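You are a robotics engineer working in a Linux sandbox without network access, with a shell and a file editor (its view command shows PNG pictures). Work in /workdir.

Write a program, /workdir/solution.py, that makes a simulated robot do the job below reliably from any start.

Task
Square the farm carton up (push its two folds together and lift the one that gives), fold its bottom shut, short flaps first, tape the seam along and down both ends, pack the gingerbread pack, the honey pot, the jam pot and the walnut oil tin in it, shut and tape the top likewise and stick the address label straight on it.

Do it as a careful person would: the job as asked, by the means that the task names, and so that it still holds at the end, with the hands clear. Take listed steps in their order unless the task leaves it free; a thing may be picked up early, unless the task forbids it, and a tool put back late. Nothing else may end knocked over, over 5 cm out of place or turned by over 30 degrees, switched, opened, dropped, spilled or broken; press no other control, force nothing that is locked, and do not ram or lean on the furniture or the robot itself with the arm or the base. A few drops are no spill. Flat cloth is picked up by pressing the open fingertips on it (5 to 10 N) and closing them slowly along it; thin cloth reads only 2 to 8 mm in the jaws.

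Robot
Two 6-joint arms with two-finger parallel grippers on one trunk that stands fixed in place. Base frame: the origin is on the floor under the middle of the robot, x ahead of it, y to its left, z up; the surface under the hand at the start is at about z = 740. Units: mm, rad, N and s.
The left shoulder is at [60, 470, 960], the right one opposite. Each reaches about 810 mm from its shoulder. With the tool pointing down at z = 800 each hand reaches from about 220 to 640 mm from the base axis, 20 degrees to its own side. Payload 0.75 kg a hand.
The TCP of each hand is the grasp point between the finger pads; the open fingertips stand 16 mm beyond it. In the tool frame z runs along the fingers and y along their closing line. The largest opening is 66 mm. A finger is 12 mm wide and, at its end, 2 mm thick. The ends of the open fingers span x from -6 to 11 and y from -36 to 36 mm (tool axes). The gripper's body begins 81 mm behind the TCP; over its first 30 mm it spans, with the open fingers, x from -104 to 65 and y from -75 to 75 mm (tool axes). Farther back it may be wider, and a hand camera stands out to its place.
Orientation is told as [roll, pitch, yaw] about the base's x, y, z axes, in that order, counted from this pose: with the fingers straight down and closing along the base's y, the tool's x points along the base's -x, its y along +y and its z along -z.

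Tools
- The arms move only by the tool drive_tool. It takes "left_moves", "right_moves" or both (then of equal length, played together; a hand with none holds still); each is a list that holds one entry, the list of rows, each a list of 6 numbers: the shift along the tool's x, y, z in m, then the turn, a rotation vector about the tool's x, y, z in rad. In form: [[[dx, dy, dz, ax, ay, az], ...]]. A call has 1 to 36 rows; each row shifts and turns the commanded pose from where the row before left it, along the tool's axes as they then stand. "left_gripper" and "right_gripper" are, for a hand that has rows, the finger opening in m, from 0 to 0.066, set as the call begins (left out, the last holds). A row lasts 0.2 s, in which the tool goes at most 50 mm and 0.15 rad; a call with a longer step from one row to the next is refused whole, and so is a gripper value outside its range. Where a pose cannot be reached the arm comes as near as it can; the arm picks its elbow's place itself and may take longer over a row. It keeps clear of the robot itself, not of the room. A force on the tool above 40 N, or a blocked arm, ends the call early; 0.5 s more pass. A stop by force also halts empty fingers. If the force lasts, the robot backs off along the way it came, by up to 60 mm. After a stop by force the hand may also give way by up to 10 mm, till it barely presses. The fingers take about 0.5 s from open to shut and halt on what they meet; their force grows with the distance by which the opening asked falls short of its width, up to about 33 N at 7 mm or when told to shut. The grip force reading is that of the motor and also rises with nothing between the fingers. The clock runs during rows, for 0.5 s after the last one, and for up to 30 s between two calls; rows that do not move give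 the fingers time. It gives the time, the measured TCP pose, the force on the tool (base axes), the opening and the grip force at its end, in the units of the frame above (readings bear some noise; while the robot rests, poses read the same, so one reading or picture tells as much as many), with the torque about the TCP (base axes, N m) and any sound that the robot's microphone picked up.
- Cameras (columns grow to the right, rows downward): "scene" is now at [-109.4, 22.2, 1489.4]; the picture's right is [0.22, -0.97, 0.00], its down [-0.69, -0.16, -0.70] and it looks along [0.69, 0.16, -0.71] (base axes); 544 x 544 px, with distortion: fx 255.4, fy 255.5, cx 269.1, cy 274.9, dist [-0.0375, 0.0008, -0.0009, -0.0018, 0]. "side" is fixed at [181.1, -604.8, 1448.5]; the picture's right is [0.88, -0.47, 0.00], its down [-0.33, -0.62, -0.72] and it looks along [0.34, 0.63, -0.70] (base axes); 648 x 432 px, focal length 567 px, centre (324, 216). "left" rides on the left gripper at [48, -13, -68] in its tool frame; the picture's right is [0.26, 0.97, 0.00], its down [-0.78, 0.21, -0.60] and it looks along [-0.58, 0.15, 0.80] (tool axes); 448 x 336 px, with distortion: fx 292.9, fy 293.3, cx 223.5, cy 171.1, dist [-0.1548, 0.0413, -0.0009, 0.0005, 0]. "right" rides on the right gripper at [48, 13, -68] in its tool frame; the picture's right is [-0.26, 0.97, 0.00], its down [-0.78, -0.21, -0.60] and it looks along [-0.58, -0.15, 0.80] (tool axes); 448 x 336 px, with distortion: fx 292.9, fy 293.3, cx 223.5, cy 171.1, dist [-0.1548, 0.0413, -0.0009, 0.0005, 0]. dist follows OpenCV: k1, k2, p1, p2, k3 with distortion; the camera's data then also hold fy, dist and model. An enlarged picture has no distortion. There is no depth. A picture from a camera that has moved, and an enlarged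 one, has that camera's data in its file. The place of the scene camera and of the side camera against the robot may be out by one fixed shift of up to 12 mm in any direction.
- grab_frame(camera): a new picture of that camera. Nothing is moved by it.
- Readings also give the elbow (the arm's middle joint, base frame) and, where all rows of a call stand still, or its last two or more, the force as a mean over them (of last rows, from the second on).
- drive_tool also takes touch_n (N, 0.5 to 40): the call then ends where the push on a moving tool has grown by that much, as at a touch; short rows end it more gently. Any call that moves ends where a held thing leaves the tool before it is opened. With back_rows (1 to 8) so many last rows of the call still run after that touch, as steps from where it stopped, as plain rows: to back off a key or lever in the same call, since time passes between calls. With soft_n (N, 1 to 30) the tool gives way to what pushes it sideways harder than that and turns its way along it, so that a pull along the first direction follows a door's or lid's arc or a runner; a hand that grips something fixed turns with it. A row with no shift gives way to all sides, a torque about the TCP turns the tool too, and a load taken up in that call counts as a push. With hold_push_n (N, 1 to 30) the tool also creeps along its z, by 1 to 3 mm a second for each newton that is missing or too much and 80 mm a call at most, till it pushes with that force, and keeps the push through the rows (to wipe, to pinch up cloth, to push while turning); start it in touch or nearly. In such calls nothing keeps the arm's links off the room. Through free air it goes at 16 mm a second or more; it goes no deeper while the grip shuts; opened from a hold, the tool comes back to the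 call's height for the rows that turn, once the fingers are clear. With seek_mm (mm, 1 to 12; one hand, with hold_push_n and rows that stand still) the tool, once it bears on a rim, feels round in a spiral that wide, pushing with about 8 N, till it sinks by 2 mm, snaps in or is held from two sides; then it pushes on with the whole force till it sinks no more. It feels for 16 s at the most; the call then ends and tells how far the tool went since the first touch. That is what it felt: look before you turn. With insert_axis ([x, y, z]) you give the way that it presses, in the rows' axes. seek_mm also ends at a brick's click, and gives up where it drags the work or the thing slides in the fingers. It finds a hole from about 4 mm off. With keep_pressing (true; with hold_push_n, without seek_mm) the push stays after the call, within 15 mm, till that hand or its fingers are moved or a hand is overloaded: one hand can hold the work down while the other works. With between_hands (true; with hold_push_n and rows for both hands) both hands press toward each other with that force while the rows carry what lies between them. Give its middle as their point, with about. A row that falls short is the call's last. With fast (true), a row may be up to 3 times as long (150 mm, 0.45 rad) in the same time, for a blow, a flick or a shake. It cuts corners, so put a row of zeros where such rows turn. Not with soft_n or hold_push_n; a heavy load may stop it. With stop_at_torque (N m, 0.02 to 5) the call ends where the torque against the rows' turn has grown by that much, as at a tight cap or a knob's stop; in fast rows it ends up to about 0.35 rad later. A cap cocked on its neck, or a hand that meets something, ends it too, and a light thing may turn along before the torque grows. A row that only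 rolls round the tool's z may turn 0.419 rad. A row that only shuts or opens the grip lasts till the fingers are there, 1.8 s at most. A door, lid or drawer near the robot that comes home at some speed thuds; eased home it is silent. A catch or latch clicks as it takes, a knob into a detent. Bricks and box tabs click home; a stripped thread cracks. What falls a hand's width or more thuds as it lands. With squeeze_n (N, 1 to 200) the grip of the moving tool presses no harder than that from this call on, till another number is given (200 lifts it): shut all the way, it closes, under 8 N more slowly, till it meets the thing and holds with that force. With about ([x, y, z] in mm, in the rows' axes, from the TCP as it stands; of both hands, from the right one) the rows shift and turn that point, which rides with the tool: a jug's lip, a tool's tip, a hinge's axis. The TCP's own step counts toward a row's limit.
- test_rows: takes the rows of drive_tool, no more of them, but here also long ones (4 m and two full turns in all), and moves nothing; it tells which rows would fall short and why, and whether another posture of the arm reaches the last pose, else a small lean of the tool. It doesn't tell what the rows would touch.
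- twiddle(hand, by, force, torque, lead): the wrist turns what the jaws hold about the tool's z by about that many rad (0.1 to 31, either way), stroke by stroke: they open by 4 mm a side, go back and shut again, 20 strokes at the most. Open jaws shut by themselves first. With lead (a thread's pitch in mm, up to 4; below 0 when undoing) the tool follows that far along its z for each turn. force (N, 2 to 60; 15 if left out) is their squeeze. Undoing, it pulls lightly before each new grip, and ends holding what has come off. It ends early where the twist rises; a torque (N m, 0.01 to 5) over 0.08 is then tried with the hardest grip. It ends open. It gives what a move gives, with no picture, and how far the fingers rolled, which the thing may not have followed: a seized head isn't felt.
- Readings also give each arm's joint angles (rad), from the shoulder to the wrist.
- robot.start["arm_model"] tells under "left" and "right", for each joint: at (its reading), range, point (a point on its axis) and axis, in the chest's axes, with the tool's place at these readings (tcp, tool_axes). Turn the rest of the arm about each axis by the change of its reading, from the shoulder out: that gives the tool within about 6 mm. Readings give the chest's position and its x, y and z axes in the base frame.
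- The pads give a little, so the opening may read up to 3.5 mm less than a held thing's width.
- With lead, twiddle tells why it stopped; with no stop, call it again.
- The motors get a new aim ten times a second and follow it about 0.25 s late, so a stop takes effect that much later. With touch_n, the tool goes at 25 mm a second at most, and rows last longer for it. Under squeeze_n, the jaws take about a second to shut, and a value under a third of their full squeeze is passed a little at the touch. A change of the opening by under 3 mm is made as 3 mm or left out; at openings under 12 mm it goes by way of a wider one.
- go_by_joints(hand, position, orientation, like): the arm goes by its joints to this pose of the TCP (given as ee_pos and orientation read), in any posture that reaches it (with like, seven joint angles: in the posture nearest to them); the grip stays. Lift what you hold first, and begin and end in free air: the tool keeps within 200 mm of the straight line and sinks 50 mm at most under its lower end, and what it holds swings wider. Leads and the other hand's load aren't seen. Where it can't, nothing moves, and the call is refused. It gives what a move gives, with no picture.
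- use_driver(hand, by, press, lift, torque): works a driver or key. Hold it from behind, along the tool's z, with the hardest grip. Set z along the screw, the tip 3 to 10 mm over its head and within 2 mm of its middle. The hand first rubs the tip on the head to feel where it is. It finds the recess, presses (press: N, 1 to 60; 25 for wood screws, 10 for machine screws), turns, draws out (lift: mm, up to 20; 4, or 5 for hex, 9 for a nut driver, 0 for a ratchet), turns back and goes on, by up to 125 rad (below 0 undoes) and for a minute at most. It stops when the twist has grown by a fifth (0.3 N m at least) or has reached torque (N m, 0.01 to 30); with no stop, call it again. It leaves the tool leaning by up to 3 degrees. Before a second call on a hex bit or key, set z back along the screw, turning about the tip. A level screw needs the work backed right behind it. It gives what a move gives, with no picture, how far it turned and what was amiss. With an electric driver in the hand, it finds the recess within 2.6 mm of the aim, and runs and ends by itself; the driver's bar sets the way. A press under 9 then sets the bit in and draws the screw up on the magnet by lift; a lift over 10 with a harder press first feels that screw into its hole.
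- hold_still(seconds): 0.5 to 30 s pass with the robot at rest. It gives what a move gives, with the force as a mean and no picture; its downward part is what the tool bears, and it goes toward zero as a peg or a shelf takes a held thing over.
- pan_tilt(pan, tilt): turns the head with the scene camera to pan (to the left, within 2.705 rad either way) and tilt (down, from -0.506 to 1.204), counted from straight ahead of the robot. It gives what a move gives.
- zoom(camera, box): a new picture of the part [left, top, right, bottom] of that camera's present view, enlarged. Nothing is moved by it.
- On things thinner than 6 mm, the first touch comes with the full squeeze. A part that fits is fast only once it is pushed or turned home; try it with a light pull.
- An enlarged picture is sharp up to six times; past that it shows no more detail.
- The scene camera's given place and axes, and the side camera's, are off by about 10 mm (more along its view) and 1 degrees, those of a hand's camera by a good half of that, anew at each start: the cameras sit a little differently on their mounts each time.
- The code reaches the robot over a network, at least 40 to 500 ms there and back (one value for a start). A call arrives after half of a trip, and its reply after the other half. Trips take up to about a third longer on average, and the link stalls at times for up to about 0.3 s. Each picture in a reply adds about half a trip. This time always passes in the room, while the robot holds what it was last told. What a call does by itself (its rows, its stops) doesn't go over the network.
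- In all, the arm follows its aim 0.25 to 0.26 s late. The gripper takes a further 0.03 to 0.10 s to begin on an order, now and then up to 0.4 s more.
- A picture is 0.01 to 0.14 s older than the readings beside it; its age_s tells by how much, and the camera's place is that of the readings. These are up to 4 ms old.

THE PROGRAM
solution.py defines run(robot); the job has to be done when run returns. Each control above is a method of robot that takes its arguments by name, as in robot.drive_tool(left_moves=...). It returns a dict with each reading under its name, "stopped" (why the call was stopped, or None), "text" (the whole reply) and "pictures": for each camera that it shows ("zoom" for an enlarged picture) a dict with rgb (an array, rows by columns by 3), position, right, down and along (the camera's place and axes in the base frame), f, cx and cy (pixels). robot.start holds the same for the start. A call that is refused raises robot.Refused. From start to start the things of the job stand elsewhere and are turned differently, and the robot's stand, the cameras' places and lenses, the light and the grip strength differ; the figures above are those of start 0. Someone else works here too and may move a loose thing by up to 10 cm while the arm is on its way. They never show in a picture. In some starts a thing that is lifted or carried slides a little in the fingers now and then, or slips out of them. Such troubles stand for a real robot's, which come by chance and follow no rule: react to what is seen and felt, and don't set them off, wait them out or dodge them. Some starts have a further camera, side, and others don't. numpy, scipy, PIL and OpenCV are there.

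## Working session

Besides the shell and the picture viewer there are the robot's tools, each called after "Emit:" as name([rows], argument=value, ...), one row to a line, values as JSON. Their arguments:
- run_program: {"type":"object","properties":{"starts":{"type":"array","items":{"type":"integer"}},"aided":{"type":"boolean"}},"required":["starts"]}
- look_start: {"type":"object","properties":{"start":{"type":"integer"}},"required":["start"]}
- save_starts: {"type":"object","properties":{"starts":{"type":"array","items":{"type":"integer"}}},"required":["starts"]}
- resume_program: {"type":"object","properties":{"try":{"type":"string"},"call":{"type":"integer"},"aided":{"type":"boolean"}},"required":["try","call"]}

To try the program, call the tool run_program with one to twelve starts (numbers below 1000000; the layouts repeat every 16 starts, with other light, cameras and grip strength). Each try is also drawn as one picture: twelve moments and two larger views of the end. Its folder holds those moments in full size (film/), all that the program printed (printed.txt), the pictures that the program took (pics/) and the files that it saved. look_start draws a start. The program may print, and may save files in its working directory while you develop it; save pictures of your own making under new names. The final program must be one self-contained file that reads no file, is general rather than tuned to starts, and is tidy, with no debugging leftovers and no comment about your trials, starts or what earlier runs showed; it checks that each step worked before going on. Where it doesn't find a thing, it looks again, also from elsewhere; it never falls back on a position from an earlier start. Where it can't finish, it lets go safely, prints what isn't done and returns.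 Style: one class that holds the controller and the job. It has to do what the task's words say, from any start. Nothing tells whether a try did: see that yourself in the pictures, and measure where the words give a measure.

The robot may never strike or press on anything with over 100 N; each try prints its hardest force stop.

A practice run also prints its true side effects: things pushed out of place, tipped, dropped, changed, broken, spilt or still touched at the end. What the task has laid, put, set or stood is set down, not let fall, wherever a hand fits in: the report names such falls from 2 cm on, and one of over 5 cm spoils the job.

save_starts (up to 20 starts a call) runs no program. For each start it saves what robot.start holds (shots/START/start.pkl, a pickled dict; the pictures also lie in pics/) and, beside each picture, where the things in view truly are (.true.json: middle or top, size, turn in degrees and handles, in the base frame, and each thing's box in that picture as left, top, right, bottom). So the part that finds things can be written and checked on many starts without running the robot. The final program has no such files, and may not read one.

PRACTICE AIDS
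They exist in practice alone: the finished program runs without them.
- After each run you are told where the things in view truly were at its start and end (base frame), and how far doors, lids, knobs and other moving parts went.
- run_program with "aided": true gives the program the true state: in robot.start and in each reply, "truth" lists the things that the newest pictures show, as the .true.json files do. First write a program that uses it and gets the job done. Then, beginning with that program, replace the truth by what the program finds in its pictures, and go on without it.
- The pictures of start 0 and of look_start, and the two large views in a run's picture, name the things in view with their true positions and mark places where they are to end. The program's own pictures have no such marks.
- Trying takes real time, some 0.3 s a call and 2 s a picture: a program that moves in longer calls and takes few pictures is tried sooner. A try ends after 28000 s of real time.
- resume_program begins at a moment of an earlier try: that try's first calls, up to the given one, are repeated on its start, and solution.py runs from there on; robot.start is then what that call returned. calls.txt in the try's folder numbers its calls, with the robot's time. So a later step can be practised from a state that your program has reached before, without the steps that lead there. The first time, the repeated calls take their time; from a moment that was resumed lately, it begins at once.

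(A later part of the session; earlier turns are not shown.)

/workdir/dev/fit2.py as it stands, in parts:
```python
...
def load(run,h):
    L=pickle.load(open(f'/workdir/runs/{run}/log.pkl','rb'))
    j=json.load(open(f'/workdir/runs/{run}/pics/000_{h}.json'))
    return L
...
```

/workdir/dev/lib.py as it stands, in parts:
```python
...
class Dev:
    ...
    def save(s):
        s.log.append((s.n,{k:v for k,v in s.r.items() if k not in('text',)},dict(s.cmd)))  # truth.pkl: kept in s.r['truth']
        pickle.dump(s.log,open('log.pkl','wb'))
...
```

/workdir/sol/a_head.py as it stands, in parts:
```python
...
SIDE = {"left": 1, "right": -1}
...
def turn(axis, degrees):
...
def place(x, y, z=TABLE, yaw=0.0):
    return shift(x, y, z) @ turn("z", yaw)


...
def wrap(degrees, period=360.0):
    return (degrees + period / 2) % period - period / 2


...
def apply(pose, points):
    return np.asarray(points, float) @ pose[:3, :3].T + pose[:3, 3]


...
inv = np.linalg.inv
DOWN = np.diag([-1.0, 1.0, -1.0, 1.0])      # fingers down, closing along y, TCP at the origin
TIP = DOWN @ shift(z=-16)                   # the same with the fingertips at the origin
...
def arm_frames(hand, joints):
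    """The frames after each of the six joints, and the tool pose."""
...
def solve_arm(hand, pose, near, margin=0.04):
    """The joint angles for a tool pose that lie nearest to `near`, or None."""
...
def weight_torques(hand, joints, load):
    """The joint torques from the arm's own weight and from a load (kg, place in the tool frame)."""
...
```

Emit:
run_program(starts=[5,9,15], aided=true)

```text
start 5: the program ran to its end; ended at 250 s after 136 calls; force stops 0; side effects: none; picture: runs/078_start5/film.png
truly, at the start (base frame, mm): farm carton middle [435.0, -48.0, 742.0], turned -94.0 degrees; gingerbread pack middle [317.0, 349.0, 761.0], turned 128.0 degrees; farm carton inside top [385.0, -45.0, 823.0], turned -94.0 degrees; honey pot middle [341.0, -358.0, 769.0], turned 92.0 degrees; jam pot middle [490.0, -348.0, 769.0], turned -120.0 degrees; walnut oil tin middle [268.0, 179.0, 774.0], turned 74.0 degrees; address label middle [469.0, 261.0, 815.0], turned -82.0 degrees; farm carton left bottom flap middle [344.0, -12.0, 748.0], turned to 0.0 degrees (shut 90.0, open 0.0); farm carton front bottom flap middle [338.0, -42.0, 742.0], turned to 0.0 degrees (shut 90.0, open 0.0); farm carton back bottom flap middle [328.0, -201.0, 751.0], turned to 0.0 degrees (shut 90.0, open 0.0); farm carton left wall middle [436.0, -18.0, 748.0], turned to 2.0 degrees (shut 90.0, open 0.0); farm carton back wall middle [424.0, -208.0, 751.0], turned to 178.0 degrees (shut 90.0, open 0.0); label feeder middle [502.0, 265.0, 777.0], turned -82.0 degrees; farm carton left top flap middle [529.0, -24.0, 748.0], turned to 0.0 degrees (shut 90.0, open 0.0); farm carton back top flap middle [521.0, -214.0, 751.0], turned to 0.0 degrees (shut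 90.0, open 0.0); farm carton front top flap middle [531.0, -54.0, 742.0], turned to 0.0 degrees (shut 90.0, open 0.0)
truly, at the end (base frame, mm): gingerbread pack middle [317.0, 349.0, 761.0], turned 128.0 degrees; farm carton inside top [385.0, -45.0, 823.0], turned -94.0 degrees; honey pot middle [342.0, -358.0, 769.0], turned 91.0 degrees; jam pot middle [490.0, -348.0, 769.0], turned -120.0 degrees; walnut oil tin middle [268.0, 182.0, 774.0], turned 76.0 degrees; address label middle [469.0, 261.0, 815.0], turned -82.0 degrees; red tape gun middle [401.0, -519.0, 769.0], turned 9.0 degrees; farm carton right bottom flap middle [330.0, -232.0, 745.0], turned to -0.0 degrees (shut 90.0, open 0.0); farm carton right wall middle [422.0, -238.0, 745.0], turned to 2.0 degrees (shut 90.0, open 0.0); farm carton back bottom flap middle [328.0, -201.0, 751.0], turned to 0.0 degrees (shut 90.0, open 0.0); farm carton back wall middle [424.0, -208.0, 751.0], turned to 178.0 degrees (shut 90.0, open 0.0); farm carton back top flap middle [521.0, -214.0, 751.0], turned to 0.0 degrees (shut 90.0, open 0.0); farm carton left bottom flap middle [344.0, -12.0, 748.0], turned to 0.0 degrees (shut 90.0, open 0.0); label feeder middle [502.0, 265.0, 777.0], turned -82.0 degrees; farm carton front bottom flap middle [338.0, -42.0, 742.0], turned to 0.0 degrees (shut 90.0, open 0.0); farm carton left wall middle [436.0, -18.0, 748.0], turned to 2.0 degrees (shut 90.0, open 0.0)
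truly, parts that move: farm carton left bottom flap turns from 90 (shut) to 0 (open) degrees: 0 at the start, 0 to 0 on the way, 0 at the end; farm carton front bottom flap turns from 90 (shut) to 0 (open) degrees: 0 at the start, 0 to 0 on the way, 0 at the end; farm carton back bottom flap turns from 90 (shut) to 0 (open) degrees: 0 at the start, 0 to 0 on the way, 0 at the end; farm carton left wall turns from 90 (shut) to 0 (open) degrees: 2 at the start, 2 to 2 on the way, 2 at the end; farm carton back wall turns from 90 (shut) to 0 (open) degrees: 178 at the start, 178 to 178 on the way, 178 at the end; farm carton left top flap turns from 90 (shut) to 0 (open) degrees: 0 at the start, 0 to 0 on the way, 0 at the end; farm carton back top flap turns from 90 (shut) to 0 (open) degrees: 0 at the start, 0 to 0 on the way, 0 at the end; farm carton front top flap turns from 90 (shut) to 0 (open) degrees: 0 at the start, 0 to 0 on the way, 0 at the end
56

start 9: the program ran to its end; ended at 228 s after 136 calls; force stops 0; side effects: none; picture: runs/078_start9/film.png
truly, at the start (base frame, mm): farm carton middle [438.0, 39.0, 742.0], turned -104.0 degrees; gingerbread pack middle [307.0, 352.0, 761.0], turned -106.0 degrees; farm carton inside top [390.0, 50.0, 823.0], turned -104.0 degrees; honey pot middle [291.0, -316.0, 769.0], turned -117.0 degrees; jam pot middle [568.0, -313.0, 769.0], turned -39.0 degrees; walnut oil tin middle [287.0, 227.0, 774.0], turned 71.0 degrees; address label middle [447.0, 257.0, 815.0], turned -76.0 degrees; farm carton back bottom flap middle [307.0, -94.0, 751.0], turned to 0.0 degrees (shut 90.0, open 0.0); farm carton back wall middle [400.0, -117.0, 751.0], turned to 178.0 degrees (shut 90.0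, open 0.0); label feeder middle [479.0, 265.0, 777.0], turned -76.0 degrees; farm carton left bottom flap middle [356.0, 90.0, 748.0], turned to 0.0 degrees (shut 90.0, open 0.0); farm carton front bottom flap middle [345.0, 62.0, 742.0], turned to 0.0 degrees (shut 90.0, open 0.0); farm carton back top flap middle [494.0, -140.0, 751.0], turned to 0.0 degrees (shut 90.0, open 0.0); farm carton left wall middle [446.0, 68.0, 748.0], turned to 2.0 degrees (shut 90.0, open 0.0); farm carton front top flap middle [532.0, 16.0, 742.0], turned to 0.0 degrees (shut 90.0, open 0.0); farm carton left top flap middle [535.0, 46.0, 748.0], turned to 0.0 degrees (shut 90.0, open 0.0)
truly, at the end (base frame, mm): farm carton middle [438.0, 39.0, 742.0], turned -104.0 degrees; gingerbread pack middle [307.0, 352.0, 761.0], turned -106.0 degrees; farm carton inside top [390.0, 50.0, 823.0], turned -104.0 degrees; honey pot middle [291.0, -317.0, 769.0], turned -116.0 degrees; jam pot middle [568.0, -313.0, 769.0], turned -39.0 degrees; walnut oil tin middle [287.0, 230.0, 774.0], turned 77.0 degrees; address label middle [447.0, 257.0, 815.0], turned -76.0 degrees; farm carton left bottom flap middle [356.0, 90.0, 748.0], turned to 0.0 degrees (shut 90.0, open 0.0); label feeder middle [479.0, 265.0, 777.0], turned -76.0 degrees; farm carton right bottom flap middle [303.0, -124.0, 745.0], turned to -0.0 degrees (shut 90.0, open 0.0); farm carton right wall middle [393.0, -146.0, 745.0], turned to 2.0 degrees (shut 90.0, open 0.0); farm carton front bottom flap middle [345.0, 62.0, 742.0], turned to 0.0 degrees (shut 90.0, open 0.0); farm carton back bottom flap middle [307.0, -94.0, 751.0], turned to 0.0 degrees (shut 90.0, open 0.0); farm carton back wall middle [400.0, -117.0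, 751.0], turned to 178.0 degrees (shut 90.0, open 0.0); farm carton right top flap middle [483.0, -168.0, 745.0], turned to -0.0 degrees (shut 90.0, open 0.0); farm carton left wall middle [446.0, 68.0, 748.0], turned to 2.0 degrees (shut 90.0, open 0.0)
truly, parts that move: farm carton back bottom flap turns from 90 (shut) to 0 (open) degrees: 0 at the start, 0 to 0 on the way, 0 at the end; farm carton back wall turns from 90 (shut) to 0 (open) degrees: 178 at the start, 178 to 178 on the way, 178 at the end; farm carton left bottom flap turns from 90 (shut) to 0 (open) degrees: 0 at the start, 0 to 0 on the way, 0 at the end; farm carton front bottom flap turns from 90 (shut) to 0 (open) degrees: 0 at the start, 0 to 0 on the way, 0 at the end; farm carton back top flap turns from 90 (shut) to 0 (open) degrees: 0 at the start, 0 to 0 on the way, 0 at the end; farm carton left wall turns from 90 (shut) to 0 (open) degrees: 2 at the start, 2 to 2 on the way, 2 at the end; farm carton front top flap turns from 90 (shut) to 0 (open) degrees: 0 at the start, 0 to 0 on the way, 0 at the end; farm carton left top flap turns from 90 (shut) to 0 (open) degrees: 0 at the start, 0 to 0 on the way, 0 at the end
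56

start 15: the program ran to its end; ended at 223 s after 136 calls; force stops 0; side effects: none; picture: runs/078_start15/film.png
truly, at the start (base frame, mm): farm carton middle [333.0, 18.0, 742.0], turned -95.0 degrees; gingerbread pack middle [268.0, 350.0, 761.0], turned -80.0 degrees; farm carton inside top [283.0, 22.0, 823.0], turned -95.0 degrees; honey pot middle [379.0, -346.0, 769.0], turned -155.0 degrees; jam pot middle [284.0, -328.0, 769.0], turned 17.0 degrees; walnut oil tin middle [287.0, 206.0, 774.0], turned -134.0 degrees; address label middle [475.0, 212.0, 815.0], turned -90.0 degrees; label feeder middle [508.0, 212.0, 777.0], turned -90.0 degrees; farm carton left wall middle [336.0, 48.0, 748.0], turned to 2.0 degrees (shut 90.0, open 0.0); farm carton left top flap middle [428.0, 40.0, 748.0], turned to 0.0 degrees (shut 90.0, open 0.0); farm carton back bottom flap middle [223.0, -133.0, 751.0], turned to 0.0 degrees (shut 90.0, open 0.0); farm carton back wall middle [319.0, -141.0, 751.0], turned to 178.0 degrees (shut 90.0, open 0.0); farm carton left bottom flap middle [243.0, 56.0, 748.0], turned to 0.0 degrees (shut 90.0, open 0.0); farm carton front top flap middle [429.0, 9.0, 742.0], turned to 0.0 degrees (shut 90.0, open 0.0); farm carton front bottom flap middle [237.0, 27.0, 742.0], turned to 0.0 degrees (shut 90.0, open 0.0); farm carton back top flap middle [415.0, -150.0, 751.0], turned to 0.0 degrees (shut 90.0, open 0.0)
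truly, at the end (base frame, mm): farm carton middle [333.0, 18.0, 742.0], turned -95.0 degrees; gingerbread pack middle [268.0, 350.0, 761.0], turned -80.0 degrees; farm carton inside top [283.0, 22.0, 823.0], turned -95.0 degrees; honey pot middle [383.0, -348.0, 769.0], turned -154.0 degrees; jam pot middle [284.0, -328.0, 769.0], turned 17.0 degrees; walnut oil tin middle [288.0, 209.0, 774.0], turned -135.0 degrees; address label middle [475.0, 212.0, 815.0], turned -90.0 degrees; red tape gun middle [459.0, -469.0, 769.0], turned -4.0 degrees; farm carton right top flap middle [408.0, -180.0, 745.0], turned to -0.0 degrees (shut 90.0, open 0.0); farm carton left bottom flap middle [243.0, 56.0, 748.0], turned to 0.0 degrees (shut 90.0, open 0.0); farm carton left wall middle [336.0, 48.0, 748.0], turned to 2.0 degrees (shut 90.0, open 0.0); farm carton back top flap middle [415.0, -150.0, 751.0], turned to 0.0 degrees (shut 90.0, open 0.0); label feeder middle [508.0, 212.0, 777.0], turned -90.0 degrees; farm carton back wall middle [319.0, -141.0, 751.0], turned to 178.0 degrees (shut 90.0, open 0.0); farm carton front bottom flap middle [237.0, 27.0, 742.0], turned to 0.0 degrees (shut 90.0, open 0.0); farm carton left top flap middle [428.0, 40.0, 748.0], turned to 0.0 degrees (shut 90.0, open 0.0)
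truly, parts that move: farm carton left wall turns from 90 (shut) to 0 (open) degrees: 2 at the start, 2 to 2 on the way, 2 at the end; farm carton left top flap turns from 90 (shut) to 0 (open) degrees: 0 at the start, 0 to 0 on the way, 0 at the end; farm carton back bottom flap turns from 90 (shut) to 0 (open) degrees: 0 at the start, 0 to 0 on the way, 0 at the end; farm carton back wall turns from 90 (shut) to 0 (open) degrees: 178 at the start, 178 to 178 on the way, 178 at the end; farm carton left bottom flap turns from 90 (shut) to 0 (open) degrees: 0 at the start, 0 to 0 on the way, 0 at the end; farm carton front top flap turns from 90 (shut) to 0 (open) degrees: 0 at the start, 0 to 0 on the way, 0 at the end; farm carton front bottom flap turns from 90 (shut) to 0 (open) degrees: 0 at the start, 0 to 0 on the way, 0 at the end; farm carton back top flap turns from 90 (shut) to 0 (open) degrees: 0 at the start, 0 to 0 on the way, 0 at the end
56
```

```bash
cd /workdir; cat > dev/fitcal.py <<'E'
import runpy,pickle,glob,numpy as np
G=runpy.run_path('/workdir/sol/a_head.py'); globals().update(G); np.set_printoptions(precision=2,suppress=True,linewidth=200)
for f in sorted(glob.glob('/workdir/runs/078_*/cal.pkl')):
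    D=pickle.load(open(f,'rb'))
    for h in SIDE:
        R=[d for d in D if d[0]==h]; Q=np.array([d[1] for d in R]); C=np.array([d[4]['centre'] for d in R]); T=np.array([d[4]['tilt'] for d in R]); Y=np.array([d[4]['yaw'] for d in R])
        own=np.array([sum(weight_torques(h,q,(0.12,(0,0,20)))) for q in Q]); H=np.array([d[3] for d in R])
        fkerr=np.array([arm_frames(h,d[1])[1][:3,3]-d[2][:3,3] for d in R])
        def res(p,mode):
            out=[]
            for q,c,t,y,g,hd in zip(Q,C,T,Y,own,H):
                dq=np.radians(p[:6])*('o' in mode)
                if 'g' in mode: dq=dq+np.radians(p[12:18])*g
                if 'b' in mode: dq=dq+np.radians(p[18:24])*np.tanh(g/0.03)
                if 'h' in mode: dq=dq+np.radians(p[24:30])*hd
                P=arm_frames(h,q+dq)[1]; M=P[:3,:3]@Rotation.from_rotvec(np.radians(p[9:12])).as_matrix()@DOWN[:3,:3]
                e=apply(P,p[6:9])-c
                if 's' in mode: e=e+p[30:33]
                out+=[*e,np.degrees(np.arccos(abs(M[2,2])))-t, wrap(np.degrees(np.arctan2(M[1,0],M[0,0]))-y,180)*(h=='left')*0.7]
            return np.r_[out,p[:6]/20,p[9:12]/30,p[12:]/5]
        print(f[-20:-8],h,'fk',fkerr.std(0))
        for mode in ('','o','og','ob','oh','ogbs'):
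            r=least_squares(res,np.r_[np.zeros(8),20,np.zeros(24)],args=(mode,)); e=r.fun[:5*len(Q)].reshape(-1,5)
            print('  ',mode.ljust(4),np.sqrt((e**2).mean(0)),'o',r.x[:6],*[f"{k}{r.x[i:i+n]}" for k,i,n in (('g',12,6),('b',18,6),('h',24,6),('s',30,3)) if k in mode]) if mode in('','o','og','ob') else print('  ',mode,np.sqrt((e**2).mean(0)))
E
python3 dev/fitcal.py
```

```text
/078_start15 left fk [0.22 0.28 0.33]
        [1.8  1.54 1.64 0.91 0.27] o [0. 0. 0. 0. 0. 0.]
   o    [0.63 0.87 0.99 0.66 0.29] o [-0.16  0.23 -0.39 -0.37  0.88 -0.37]
   og   [0.49 0.82 0.87 0.65 0.22] o [-0.19  0.7  -0.44 -0.31  0.77 -0.39] g[-0.   -0.04  0.02 -0.68 -0.26  0.12]
   ob   [0.59 0.82 0.99 0.66 0.25] o [-0.17  0.22 -0.3  -0.36  0.78 -0.38] b[ 0.    0.01 -0.02 -0.15  0.03 -0.  ]
   oh [0.64 0.8  0.96 0.65 0.3 ]
   ogbs [0.46 0.48 0.85 0.62 0.21]
/078_start15 right fk [0.19 0.24 0.33]
        [4.66 3.62 5.28 2.11 0.  ] o [0. 0. 0. 0. 0. 0.]
   o    [1.43 1.72 2.65 0.8  0.  ] o [-0.93 -0.59  0.76  3.34 -0.9   0.03]
   og   [1.43 1.55 2.54 0.81 0.  ] o [-0.95 -0.98  1.42  3.35 -0.76 -0.01] g[-0.    0.04 -0.19  0.76  0.12 -0.08]
   ob   [1.46 1.49 2.65 0.83 0.  ] o [-0.96 -0.58  0.62  3.36 -0.77  0.01] b[ 0.   -0.04  0.04  0.31 -0.06 -0.71]
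   oh [1.21 1.5  2.67 0.78 0.  ]
   ogbs [1.25 1.25 2.48 0.84 0.  ]
s/078_start5 left fk [0.25 0.26 0.36]
        [5.03 3.69 4.82 1.89 0.91] o [0. 0. 0. 0. 0. 0.]
   o    [0.86 1.34 1.01 0.4  0.23] o [-0.83 -0.83  1.18  3.33 -1.79 -0.56]
   og   [0.74 1.26 0.77 0.4  0.26] o [-0.79 -1.23  1.64  3.21 -1.6  -0.53] g[-0.    0.04 -0.14  0.65  0.12  0.39]
   ob   [0.78 1.26 0.98 0.42 0.23] o [-0.83 -0.75  1.04  3.32 -1.69 -0.55] b[ 0.   -0.05  0.07  0.15 -0.11  0.02]
   oh [0.71 1.18 0.99 0.36 0.22]
   ogbs [0.34 0.46 0.65 0.32 0.23]
s/078_start5 right fk [0.26 0.18 0.23]
        [6.55 9.23 8.74 3.43 0.  ] o [0. 0. 0. 0. 0. 0.]
   o    [1.08 0.78 0.76 0.38 0.  ] o [ 2.41  0.64 -0.69 -5.96  0.04  0.  ]
   og   [1.05 0.76 0.61 0.47 0.  ] o [ 2.39  1.11 -0.8  -5.96  0.09 -0.  ] g[ 0.   -0.04  0.01 -0.33 -0.37 -0.13]
   ob   [0.94 0.78 0.72 0.43 0.  ] o [ 2.4   0.69 -0.61 -5.95 -0.    0.  ] b[-0.    0.04 -0.04 -0.17 -0.16 -2.21]
   oh [0.98 0.69 0.74 0.39 0.  ]
   ogbs [0.5  0.44 0.54 0.39 0.  ]
s/078_start9 left fk [0.22 0.2  0.3 ]
        [2.91 5.91 4.37 1.45 0.66] o [0. 0. 0. 0. 0. 0.]
   o    [0.95 0.84 0.69 0.39 0.28] o [-1.33 -0.17 -0.18  2.58  1.16  0.66]
   og   [0.9  0.87 0.66 0.39 0.28] o [-1.34  0.02 -0.23  2.6   1.15  0.66] g[ 0.   -0.02  0.01 -0.19  0.   -0.5 ]
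   ob   [0.91 0.84 0.69 0.39 0.28] o [-1.33 -0.17 -0.14  2.59  1.11  0.67] b[-0.   -0.01 -0.01 -0.07  0.04 -0.2 ]
   oh [0.9  0.86 0.68 0.39 0.26]
   ogbs [0.32 0.33 0.6  0.37 0.27]
s/078_start9 right fk [0.22 0.25 0.4 ]
        [4.94 5.63 5.77 2.12 0.  ] o [0. 0. 0. 0. 0. 0.]
   o    [0.81 0.72 0.71 0.37 0.  ] o [-1.57 -0.3   0.57  4.04 -0.28 -0.  ]
   og   [0.83 0.66 0.61 0.36 0.  ] o [-1.57 -0.79  0.43  4.04 -0.41 -0.  ] g[ 0.    0.04  0.07  0.24  0.06 -0.06]
   ob   [0.82 0.7  0.72 0.37 0.  ] o [-1.57 -0.28  0.53  4.04 -0.27 -0.  ] b[ 0.   -0.02  0.03  0.03 -0.01 -0.68]
   oh [0.75 0.69 0.66 0.37 0.  ]
   ogbs [0.33 0.51 0.56 0.34 0.  ]
```

```bash
cd /workdir
python3 - <<'E'
s=open('/workdir/dev/fitcal.py').read()
s=s.replace("if 's' in mode: e=e+p[30:33]","if 's' in mode: e=e+p[30:33]\n                if 'r' in mode: e=e+np.cross(np.radians([p[33],p[34],0]),c-(60,470*SIDE[h],960))")
s=s.replace("np.zeros(24)","np.zeros(26)").replace("('','o','og','ob','oh','ogbs')","('os','osr','osg')").replace("if mode in('','o','og','ob')","if 1").replace("('s',30,3))","('s',30,3),('r',33,2))").replace("        print(f[-20:-8],h,'fk',fkerr.std(0))","        print(f[-20:-8],h,fkerr.mean(0))").replace("p[12:]/5","p[12:30]/5,p[30:]/20")
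open('/workdir/tmp/t5.py','w').write(s)
E
python3 tmp/t5.py; python3 - <<'E'
from PIL import Image
im=Image.new('RGB',(4*380,4*260))
for n in range(16): im.paste(Image.open(f'/workdir/shots/{n}/pics/000_scene.png').crop((90,110,470,370)),(n%4*380,n//4*260))
im.save('/workdir/tmp/m.png')
E
```

```text
/078_start15 left [ 0.05 -0.09  0.04]
   os   [0.49 0.45 0.9  0.62 0.23] o [ 0.03  0.09  0.14 -0.32  0.8  -0.33] s[ 3.06 -0.86  1.1 ]
   osr  [0.49 0.44 0.83 0.63 0.22] o [ 0.03  0.27  0.15 -0.31  0.76 -0.32] s[ 2.98 -0.79  0.35] r[-0.07 -0.35]
   osg  [0.47 0.48 0.85 0.62 0.21] o [ 0.01  0.32  0.17 -0.31  0.8  -0.33] g[ 0.   -0.02 -0.03 -0.35 -0.2   0.19] s[ 2.76 -0.66  0.67]
/078_start15 right [-0.12  0.1  -0.04]
   os   [1.27 1.22 2.58 0.75 0.  ] o [-0.92 -0.29  0.13  3.29 -1.    0.  ] s[-2.6  -3.14  0.46]
   osr  [1.21 1.22 2.34 0.77 0.  ] o [-0.92 -1.27  0.17  3.39 -0.79 -0.01] s[-1.56 -2.74  3.31] r[-0.61  1.41]
   osg  [1.24 1.24 2.49 0.86 0.  ] o [-0.89  0.35  0.5   3.25 -1.02 -0.  ] g[-0.   -0.04 -0.11  0.49  0.43 -0.05] s[-2.53 -3.43  4.06]
s/078_start5 left [-0.05 -0.12  0.09]
   os   [0.35 0.47 0.69 0.3  0.23] o [-1.09 -0.48  0.32  3.24 -1.77 -0.61] s[-5.15  1.9  -0.55]
   osr  [0.28 0.49 0.48 0.31 0.24] o [-1.09 -0.51  0.29  3.22 -1.73 -0.6 ] s[-5.07  1.94  0.31] r[-0.12  0.36]
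   osg  [0.34 0.46 0.66 0.32 0.23] o [-1.09 -0.11  0.26  3.22 -1.78 -0.61] g[-0.   -0.03 -0.    0.12  0.09  0.07] s[-5.45  2.1   0.81]
s/078_start5 right [ 0.07 -0.01 -0.01]
   os   [0.57 0.43 0.57 0.4  0.  ] o [ 1.99  0.55 -0.36 -5.93  0.05  0.  ] s[-1.24  3.68  0.12]
   osr  [0.54 0.45 0.43 0.37 0.  ] o [ 2.    0.38 -0.36 -5.97  0.   -0.  ] s[-1.46  3.64 -0.37] r[-0.25 -0.19]
   osg  [0.56 0.44 0.53 0.4  0.  ] o [ 2.    0.72 -0.63 -5.93  0.01 -0.  ] g[-0.   -0.02  0.07  0.09 -0.15 -0.02] s[-1.15  3.6   0.69]
s/078_start9 left [-0.01 -0.04 -0.08]
   os   [0.34 0.33 0.6  0.37 0.27] o [-0.8  -0.25 -0.01  2.67  1.2   0.8 ] s[ 4.04  2.42 -0.3 ]
   osr  [0.3  0.33 0.5  0.37 0.26] o [-0.8  -0.28 -0.03  2.66  1.23  0.8 ] s[4.07 2.43 0.38] r[-0.08  0.27]
   osg  [0.33 0.33 0.6  0.37 0.28] o [-0.81 -0.16 -0.22  2.69  1.16  0.79] g[ 0.   -0.01  0.05  0.   -0.11 -0.51] s[ 3.98  2.53 -0.1 ]
s/078_start9 right [0.02 0.02 0.01]
   os   [0.38 0.52 0.58 0.33 0.  ] o [-1.27 -0.14  0.32  3.99 -0.4  -0.  ] s[ 0.49 -2.95  0.89]
   osr  [0.39 0.51 0.57 0.33 0.  ] o [-1.27 -0.24  0.33  4.   -0.38 -0.  ] s[ 0.56 -2.92  1.1 ] r[-0.08  0.12]
   osg  [0.39 0.51 0.56 0.34 0.  ] o [-1.27 -0.39  0.18  4.   -0.41 -0.  ] g[ 0.    0.02  0.05  0.03 -0.05 -0.02] s[ 0.59 -2.82  0.16]
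```

View /workdir/tmp/m.png

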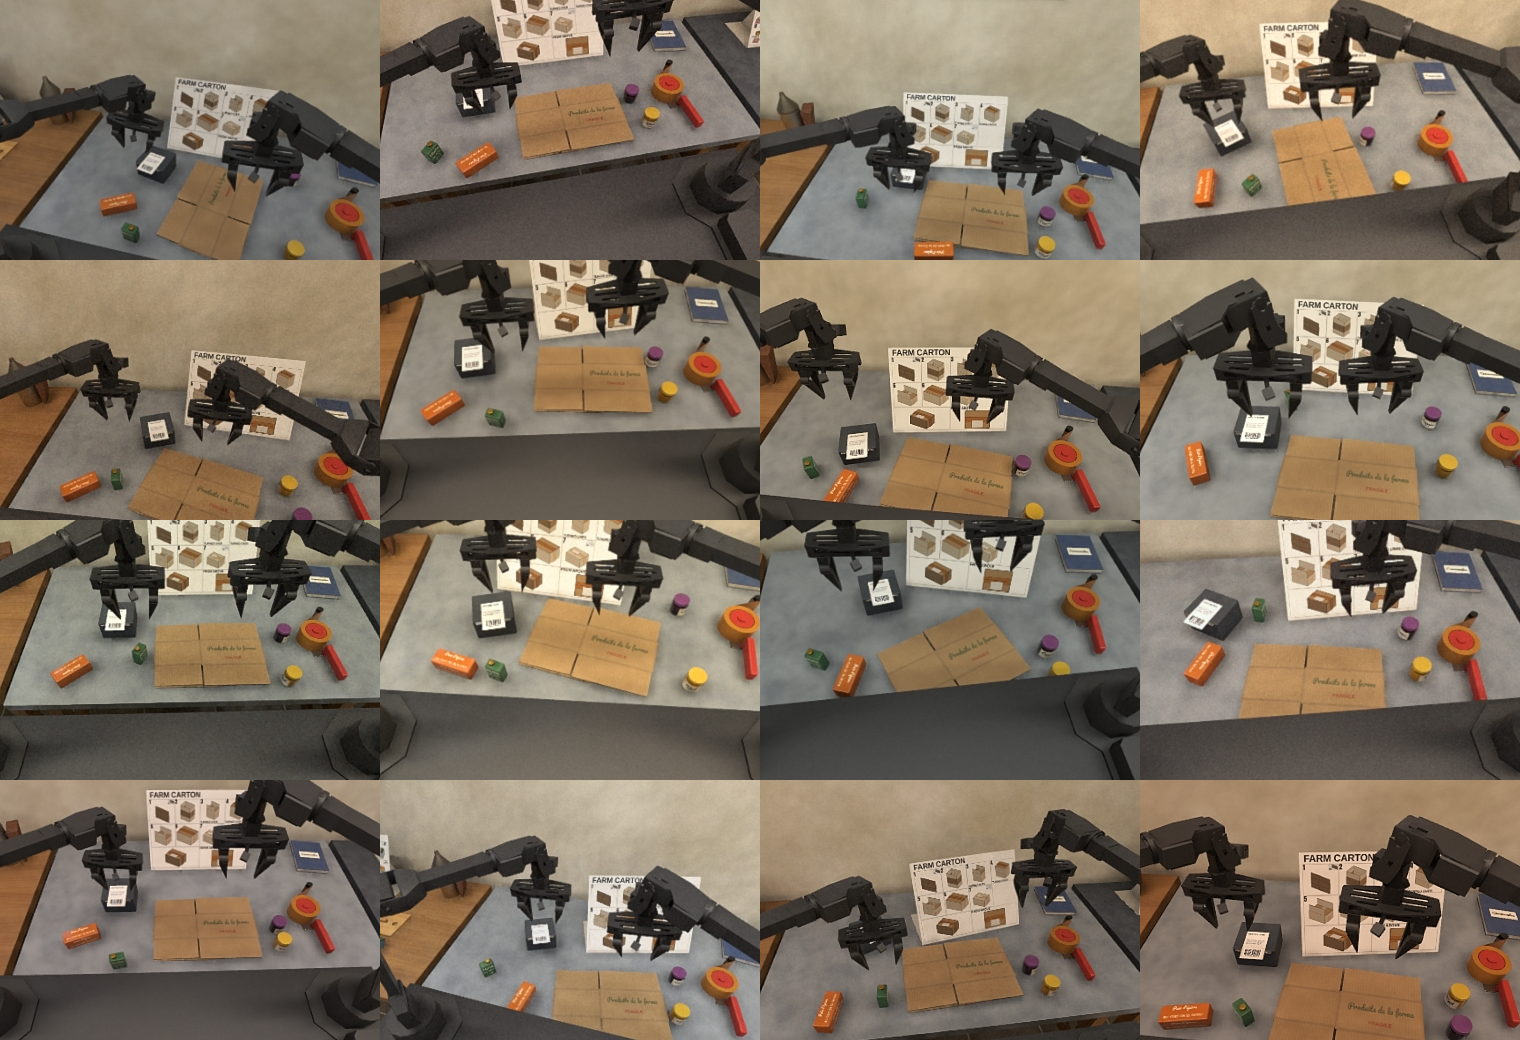

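```bash
cd /workdir
cat > dev/design.py <<'E'
import runpy,pickle,glob,numpy as np
G=runpy.run_path('/workdir/sol/a_head.py'); globals().update(G); np.set_printoptions(precision=1,suppress=True,linewidth=200)
rng=np.random.default_rng(0); C=np.array([-105,-10,1480.])
N=24  # 9 left, 9 right, cam shift 3, cam rot 3
L=np.zeros((9,9)); L[np.diag_indices(9)]=[.25,.4,.4,4,1.2,.8,3.5,3.5,1]; L[0,3]=-1.28
P0=np.zeros((N,N)); P0[:9,:9]=P0[9:18,9:18]=L@L.T; P0[18:,18:]=np.diag([7,7,8,.7,.7,.7])**2
def Jarm(h,q,pt):
    J=np.zeros((3,N)); o=0 if h=='left' else 9; p=apply(arm_frames(h,q)[1],pt)
    for i in range(6):
        d=np.zeros(6); d[i]=np.radians(1)*1e-3; J[:,o+i]=(apply(arm_frames(h,q+d)[1],pt)-p)*1e3
    J[:,o+6:o+9]=np.eye(3); return p,J
def Jcam(p):
    J=np.zeros((3,N)); J[:,18:21]=np.eye(3)
    for i in range(3): J[:,21+i]=np.cross(np.eye(3)[i]*np.radians(1),p-C)
    return J
def obs(h,q):
    out=[]
    for y in (-34,34):
        p,J=Jarm(h,q,(0,y,16)); r=(p-C)/np.linalg.norm(p-C); a=np.cross(r,(0,1,0)); a/=np.linalg.norm(a); out.append(np.array([a,np.cross(r,a)])@(J-Jcam(p)))
    return np.vstack(out)
def pose(s,x,y,z,lean,pitch,yaw): return place(x,s*y,z)@turn('y',pitch)@turn('x',-s*lean)@turn('z',-s*yaw)@TIP
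T=[]
for h,s in SIDE.items():
    while len(T)<(150 if s>0 else 300):
        P=pose(s,rng.uniform(200,480),rng.uniform(-60,350),rng.uniform(750,980),rng.uniform(-10,55),rng.uniform(-50,35),rng.uniform(-90,90)); q=solve_arm(h,P,np.array([.8,0,2,0,1,.8]))
        if q is None: continue
        p,J=Jarm(h,q,(0,0,16)); r=(p-C)/(p-C)[2]; Jc=Jcam(p); T.append(J-(Jc-np.outer(r,Jc[2])))
T=np.array(T)
def score(P): return np.sqrt(np.einsum('nij,jk,nik->i',T,P,T)/len(T))
cand=[]
for x in (230,330,430):
 for y in (-40,60,180,300):
  for z in (860,1000,1100):
   for lean in (-30,0,30,60):
    for pitch in (-50,-10,20,45):
     for yaw in (0,):
      ok=[]
      for h,s in SIDE.items():
        P=pose(s,x,y,z,lean,pitch,yaw); q=solve_arm(h,P,np.array([.8,0,2,0,1,.8]),0.15); r=(P[:3,3]-C)/np.linalg.norm(P[:3,3]-C)
        low=min(apply(P,[(-115,0,-122),(65,0,-68),(0,75,-81),(0,-75,-81),(0,34,16),(0,-34,16)])[:,2]); far=max(apply(P,[(-115,0,-122),(0,0,-230)])[:,0])
        if q is not None and abs(r@P[:3,2])<0.8 and abs(r@P[:3,1])<0.6 and low>838 and far<530 and -109+(x+109)*749/(1489-z)>300: ok.append(obs(h,q))
      if len(ok)==2: cand.append(((x,y,z,lean,pitch,yaw),ok))
print(len(cand),'prior',score(P0))
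R=np.linalg.inv(0.5**2*np.eye(4)+0.6**2*np.tile(np.eye(2),(2,2))); I_=np.linalg.inv(P0)
for k in range(14):
    best=min(cand,key=lambda c:np.linalg.norm(score(np.linalg.inv(I_+sum(H.T@R@H for H in c[1])))))
    I_=I_+sum(H.T@R@H for H in best[1]); cand=[c for c in cand if c is not best]; print(best[0],score(np.linalg.inv(I_)))
print(np.sqrt(np.diag(np.linalg.inv(I_))))
E
time python3 dev/design.py
```

```text
116 prior [17.9 14.7  6.4]
(330, 180, 860, 30, 20, 0) [3.8 3.2 3.9]
(330, 60, 1100, 0, -10, 0) [2.6 1.9 2.6]
(330, 60, 860, 0, 45, 0) [1.9 1.5 2. ]
(230, 300, 1100, 30, 45, 0) [1.5 1.2 1.6]
(330, 300, 860, -30, 20, 0) [1.4 1.1 1.5]
(230, 60, 1000, 30, -50, 0) [1.2 0.9 1.4]
(430, -40, 860, 30, -10, 0) [1.2 0.7 1.3]
(230, -40, 1100, 30, -10, 0) [1.1 0.7 1.2]
(230, 300, 1100, 0, -10, 0) [1.  0.7 1.1]
(330, 60, 860, 30, -50, 0) [1.  0.6 1.1]
(230, -40, 1100, 60, 20, 0) [0.9 0.6 1.1]
(330, 300, 1000, 60, 20, 0) [0.9 0.6 1. ]
(330, -40, 860, 30, 45, 0) [0.9 0.5 1. ]
(230, 180, 1100, 0, -10, 0) [0.9 0.5 1. ]
[0.2 0.1 0.1 0.1 0.1 0.2 2.7 2.4 0.9 0.2 0.1 0.1 0.1 0.1 0.2 2.7 2.4 0.9 2.5 2.5 1.  0.1 0.1 0.2]
real	0m2.655s
user	0m2.561s
sys	0m0.134s
```

```bash
cd /workdir; cat > tmp/t6.py <<'E'
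import runpy,itertools,numpy as np
G=runpy.run_path('/workdir/sol/a_head.py'); globals().update(G); np.set_printoptions(precision=1,suppress=True,linewidth=200)
L=[(330,180,865,30,20),(330,60,1100,0,-10),(330,60,880,0,45),(230,300,1100,30,45),(330,300,865,-30,20),(230,60,1000,30,-50),(430,-40,865,30,-10),(230,-40,1100,30,-10),(230,300,1100,0,-10),(330,60,865,30,-45),(230,-40,1100,60,20),(330,-40,880,30,40)]
def pose(s,x,y,z,lean,pitch): return place(x,s*y,z)@turn('y',pitch)@turn('x',-s*lean)@TIP
near=np.array([.8,0,2,0,1,.8])
Q=[solve_arm('left',place(330,330,1050)@DOWN,near)]+[solve_arm('left',pose(1,*l),near) for l in L]
D=np.array([[np.abs(a-b).max() for a in Q] for b in Q]); rng=np.random.default_rng(0); best=None
for t in range(300):
    o=list(rng.permutation(len(L))+1); c=lambda o:sum(D[a,b] for a,b in zip([0]+o,o+[0])); imp=True
    while imp:
        imp=False
        for i,j in itertools.combinations(range(len(o)+1),2):
            n=o[:i]+o[i:j][::-1]+o[j:]
            if c(n)<c(o)-1e-9: o=n; imp=True
    if best is None or c(o)<c(best): best=o
    if t>10: break
for a,b in zip([0]+best,best+[0]):
    pts=np.vstack([apply(arm_frames('left',Q[a]+t*(Q[b]-Q[a]))[1],[(-115,0,-122),(65,0,-68),(0,75,-81),(0,-75,-81),(0,34,16),(0,-34,16),(0,0,-230)]) for t in np.linspace(0,1,20)])
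    print(L[b-1] if b else 0,Q[b],pts.min(0),pts.max(0))
print([L[b-1] for b in best])
E
python3 tmp/t6.py
```

```text
(230, 300, 1100, 0, -10) [ 0.9 -0.5  1.8 -0.1  1.7  0.9] [ 151.4  224.4 1034. ] [ 445.   405.  1342.3]
(230, 60, 1000, 30, -50) [ 1.5 -0.1  2.1 -1.2  0.7  2.1] [ 66.8  30.6 989.1] [ 322.9  375.  1342.3]
(330, 300, 865, -30, 20) [ 0.7  0.4  1.7 -0.2  1.6  0.7] [ 66.8  30.6 849. ] [ 478.9  329.4 1164.9]
(230, -40, 1100, 30, -10) [1.2 0.2 1.2 0.  1.2 1.2] [153.4 -69.4 849. ] [ 478.9  329.4 1309.8]
(330, 60, 1100, 0, -10) [ 1.1  0.5  0.7 -0.2  1.9  1. ] [ 153.4  -69.4 1083.3] [ 419.3  135.  1342.3]
(330, 60, 880, 0, 45) [0.8 1.  0.6 0.6 2.  0.9] [251.4 -31.2 880. ] [ 508.9  135.  1342.3]
(330, -40, 880, 30, 40) [0.8 0.9 0.9 0.9 1.4 0.8] [318.  -69.4 866.9] [ 508.9  135.  1053.9]
(430, -40, 865, 30, -10) [0.9 0.7 1.2 0.3 0.7 0.7] [319.1 -70.6 837.4] [ 524.2   83.  1074.8]
(330, 60, 865, 30, -45) [ 1.1  0.3  2.2  1.1 -0.4 -0.3] [179.4 -86.  848.3] [ 522.5  183.  1074.8]
(230, -40, 1100, 60, 20) [1.  0.1 1.6 1.  0.8 0.7] [179.4 -62.7 853. ] [ 372.1  183.  1215.6]
(330, 180, 865, 30, 20) [0.5 0.3 1.9 0.7 1.1 0.2] [183.3 -57.  849. ] [ 478.9  303.  1215.6]
(230, 300, 1100, 30, 45) [ 0.2 -0.2  1.8  0.7  2.   0.6] [218.  150.6 849. ] [ 478.9  423.  1250.6]
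0 [ 0.5 -0.2  1.8 -0.   1.5  0.5] [ 218.   255.  1031.4] [ 445.  423. 1280.]
[(230, 300, 1100, 0, -10), (230, 60, 1000, 30, -50), (330, 300, 865, -30, 20), (230, -40, 1100, 30, -10), (330, 60, 1100, 0, -10), (330, 60, 880, 0, 45), (330, -40, 880, 30, 40), (430, -40, 865, 30, -10), (330, 60, 865, 30, -45), (230, -40, 1100, 60, 20), (330, 180, 865, 30, 20), (230, 300, 1100, 30, 45)]
```

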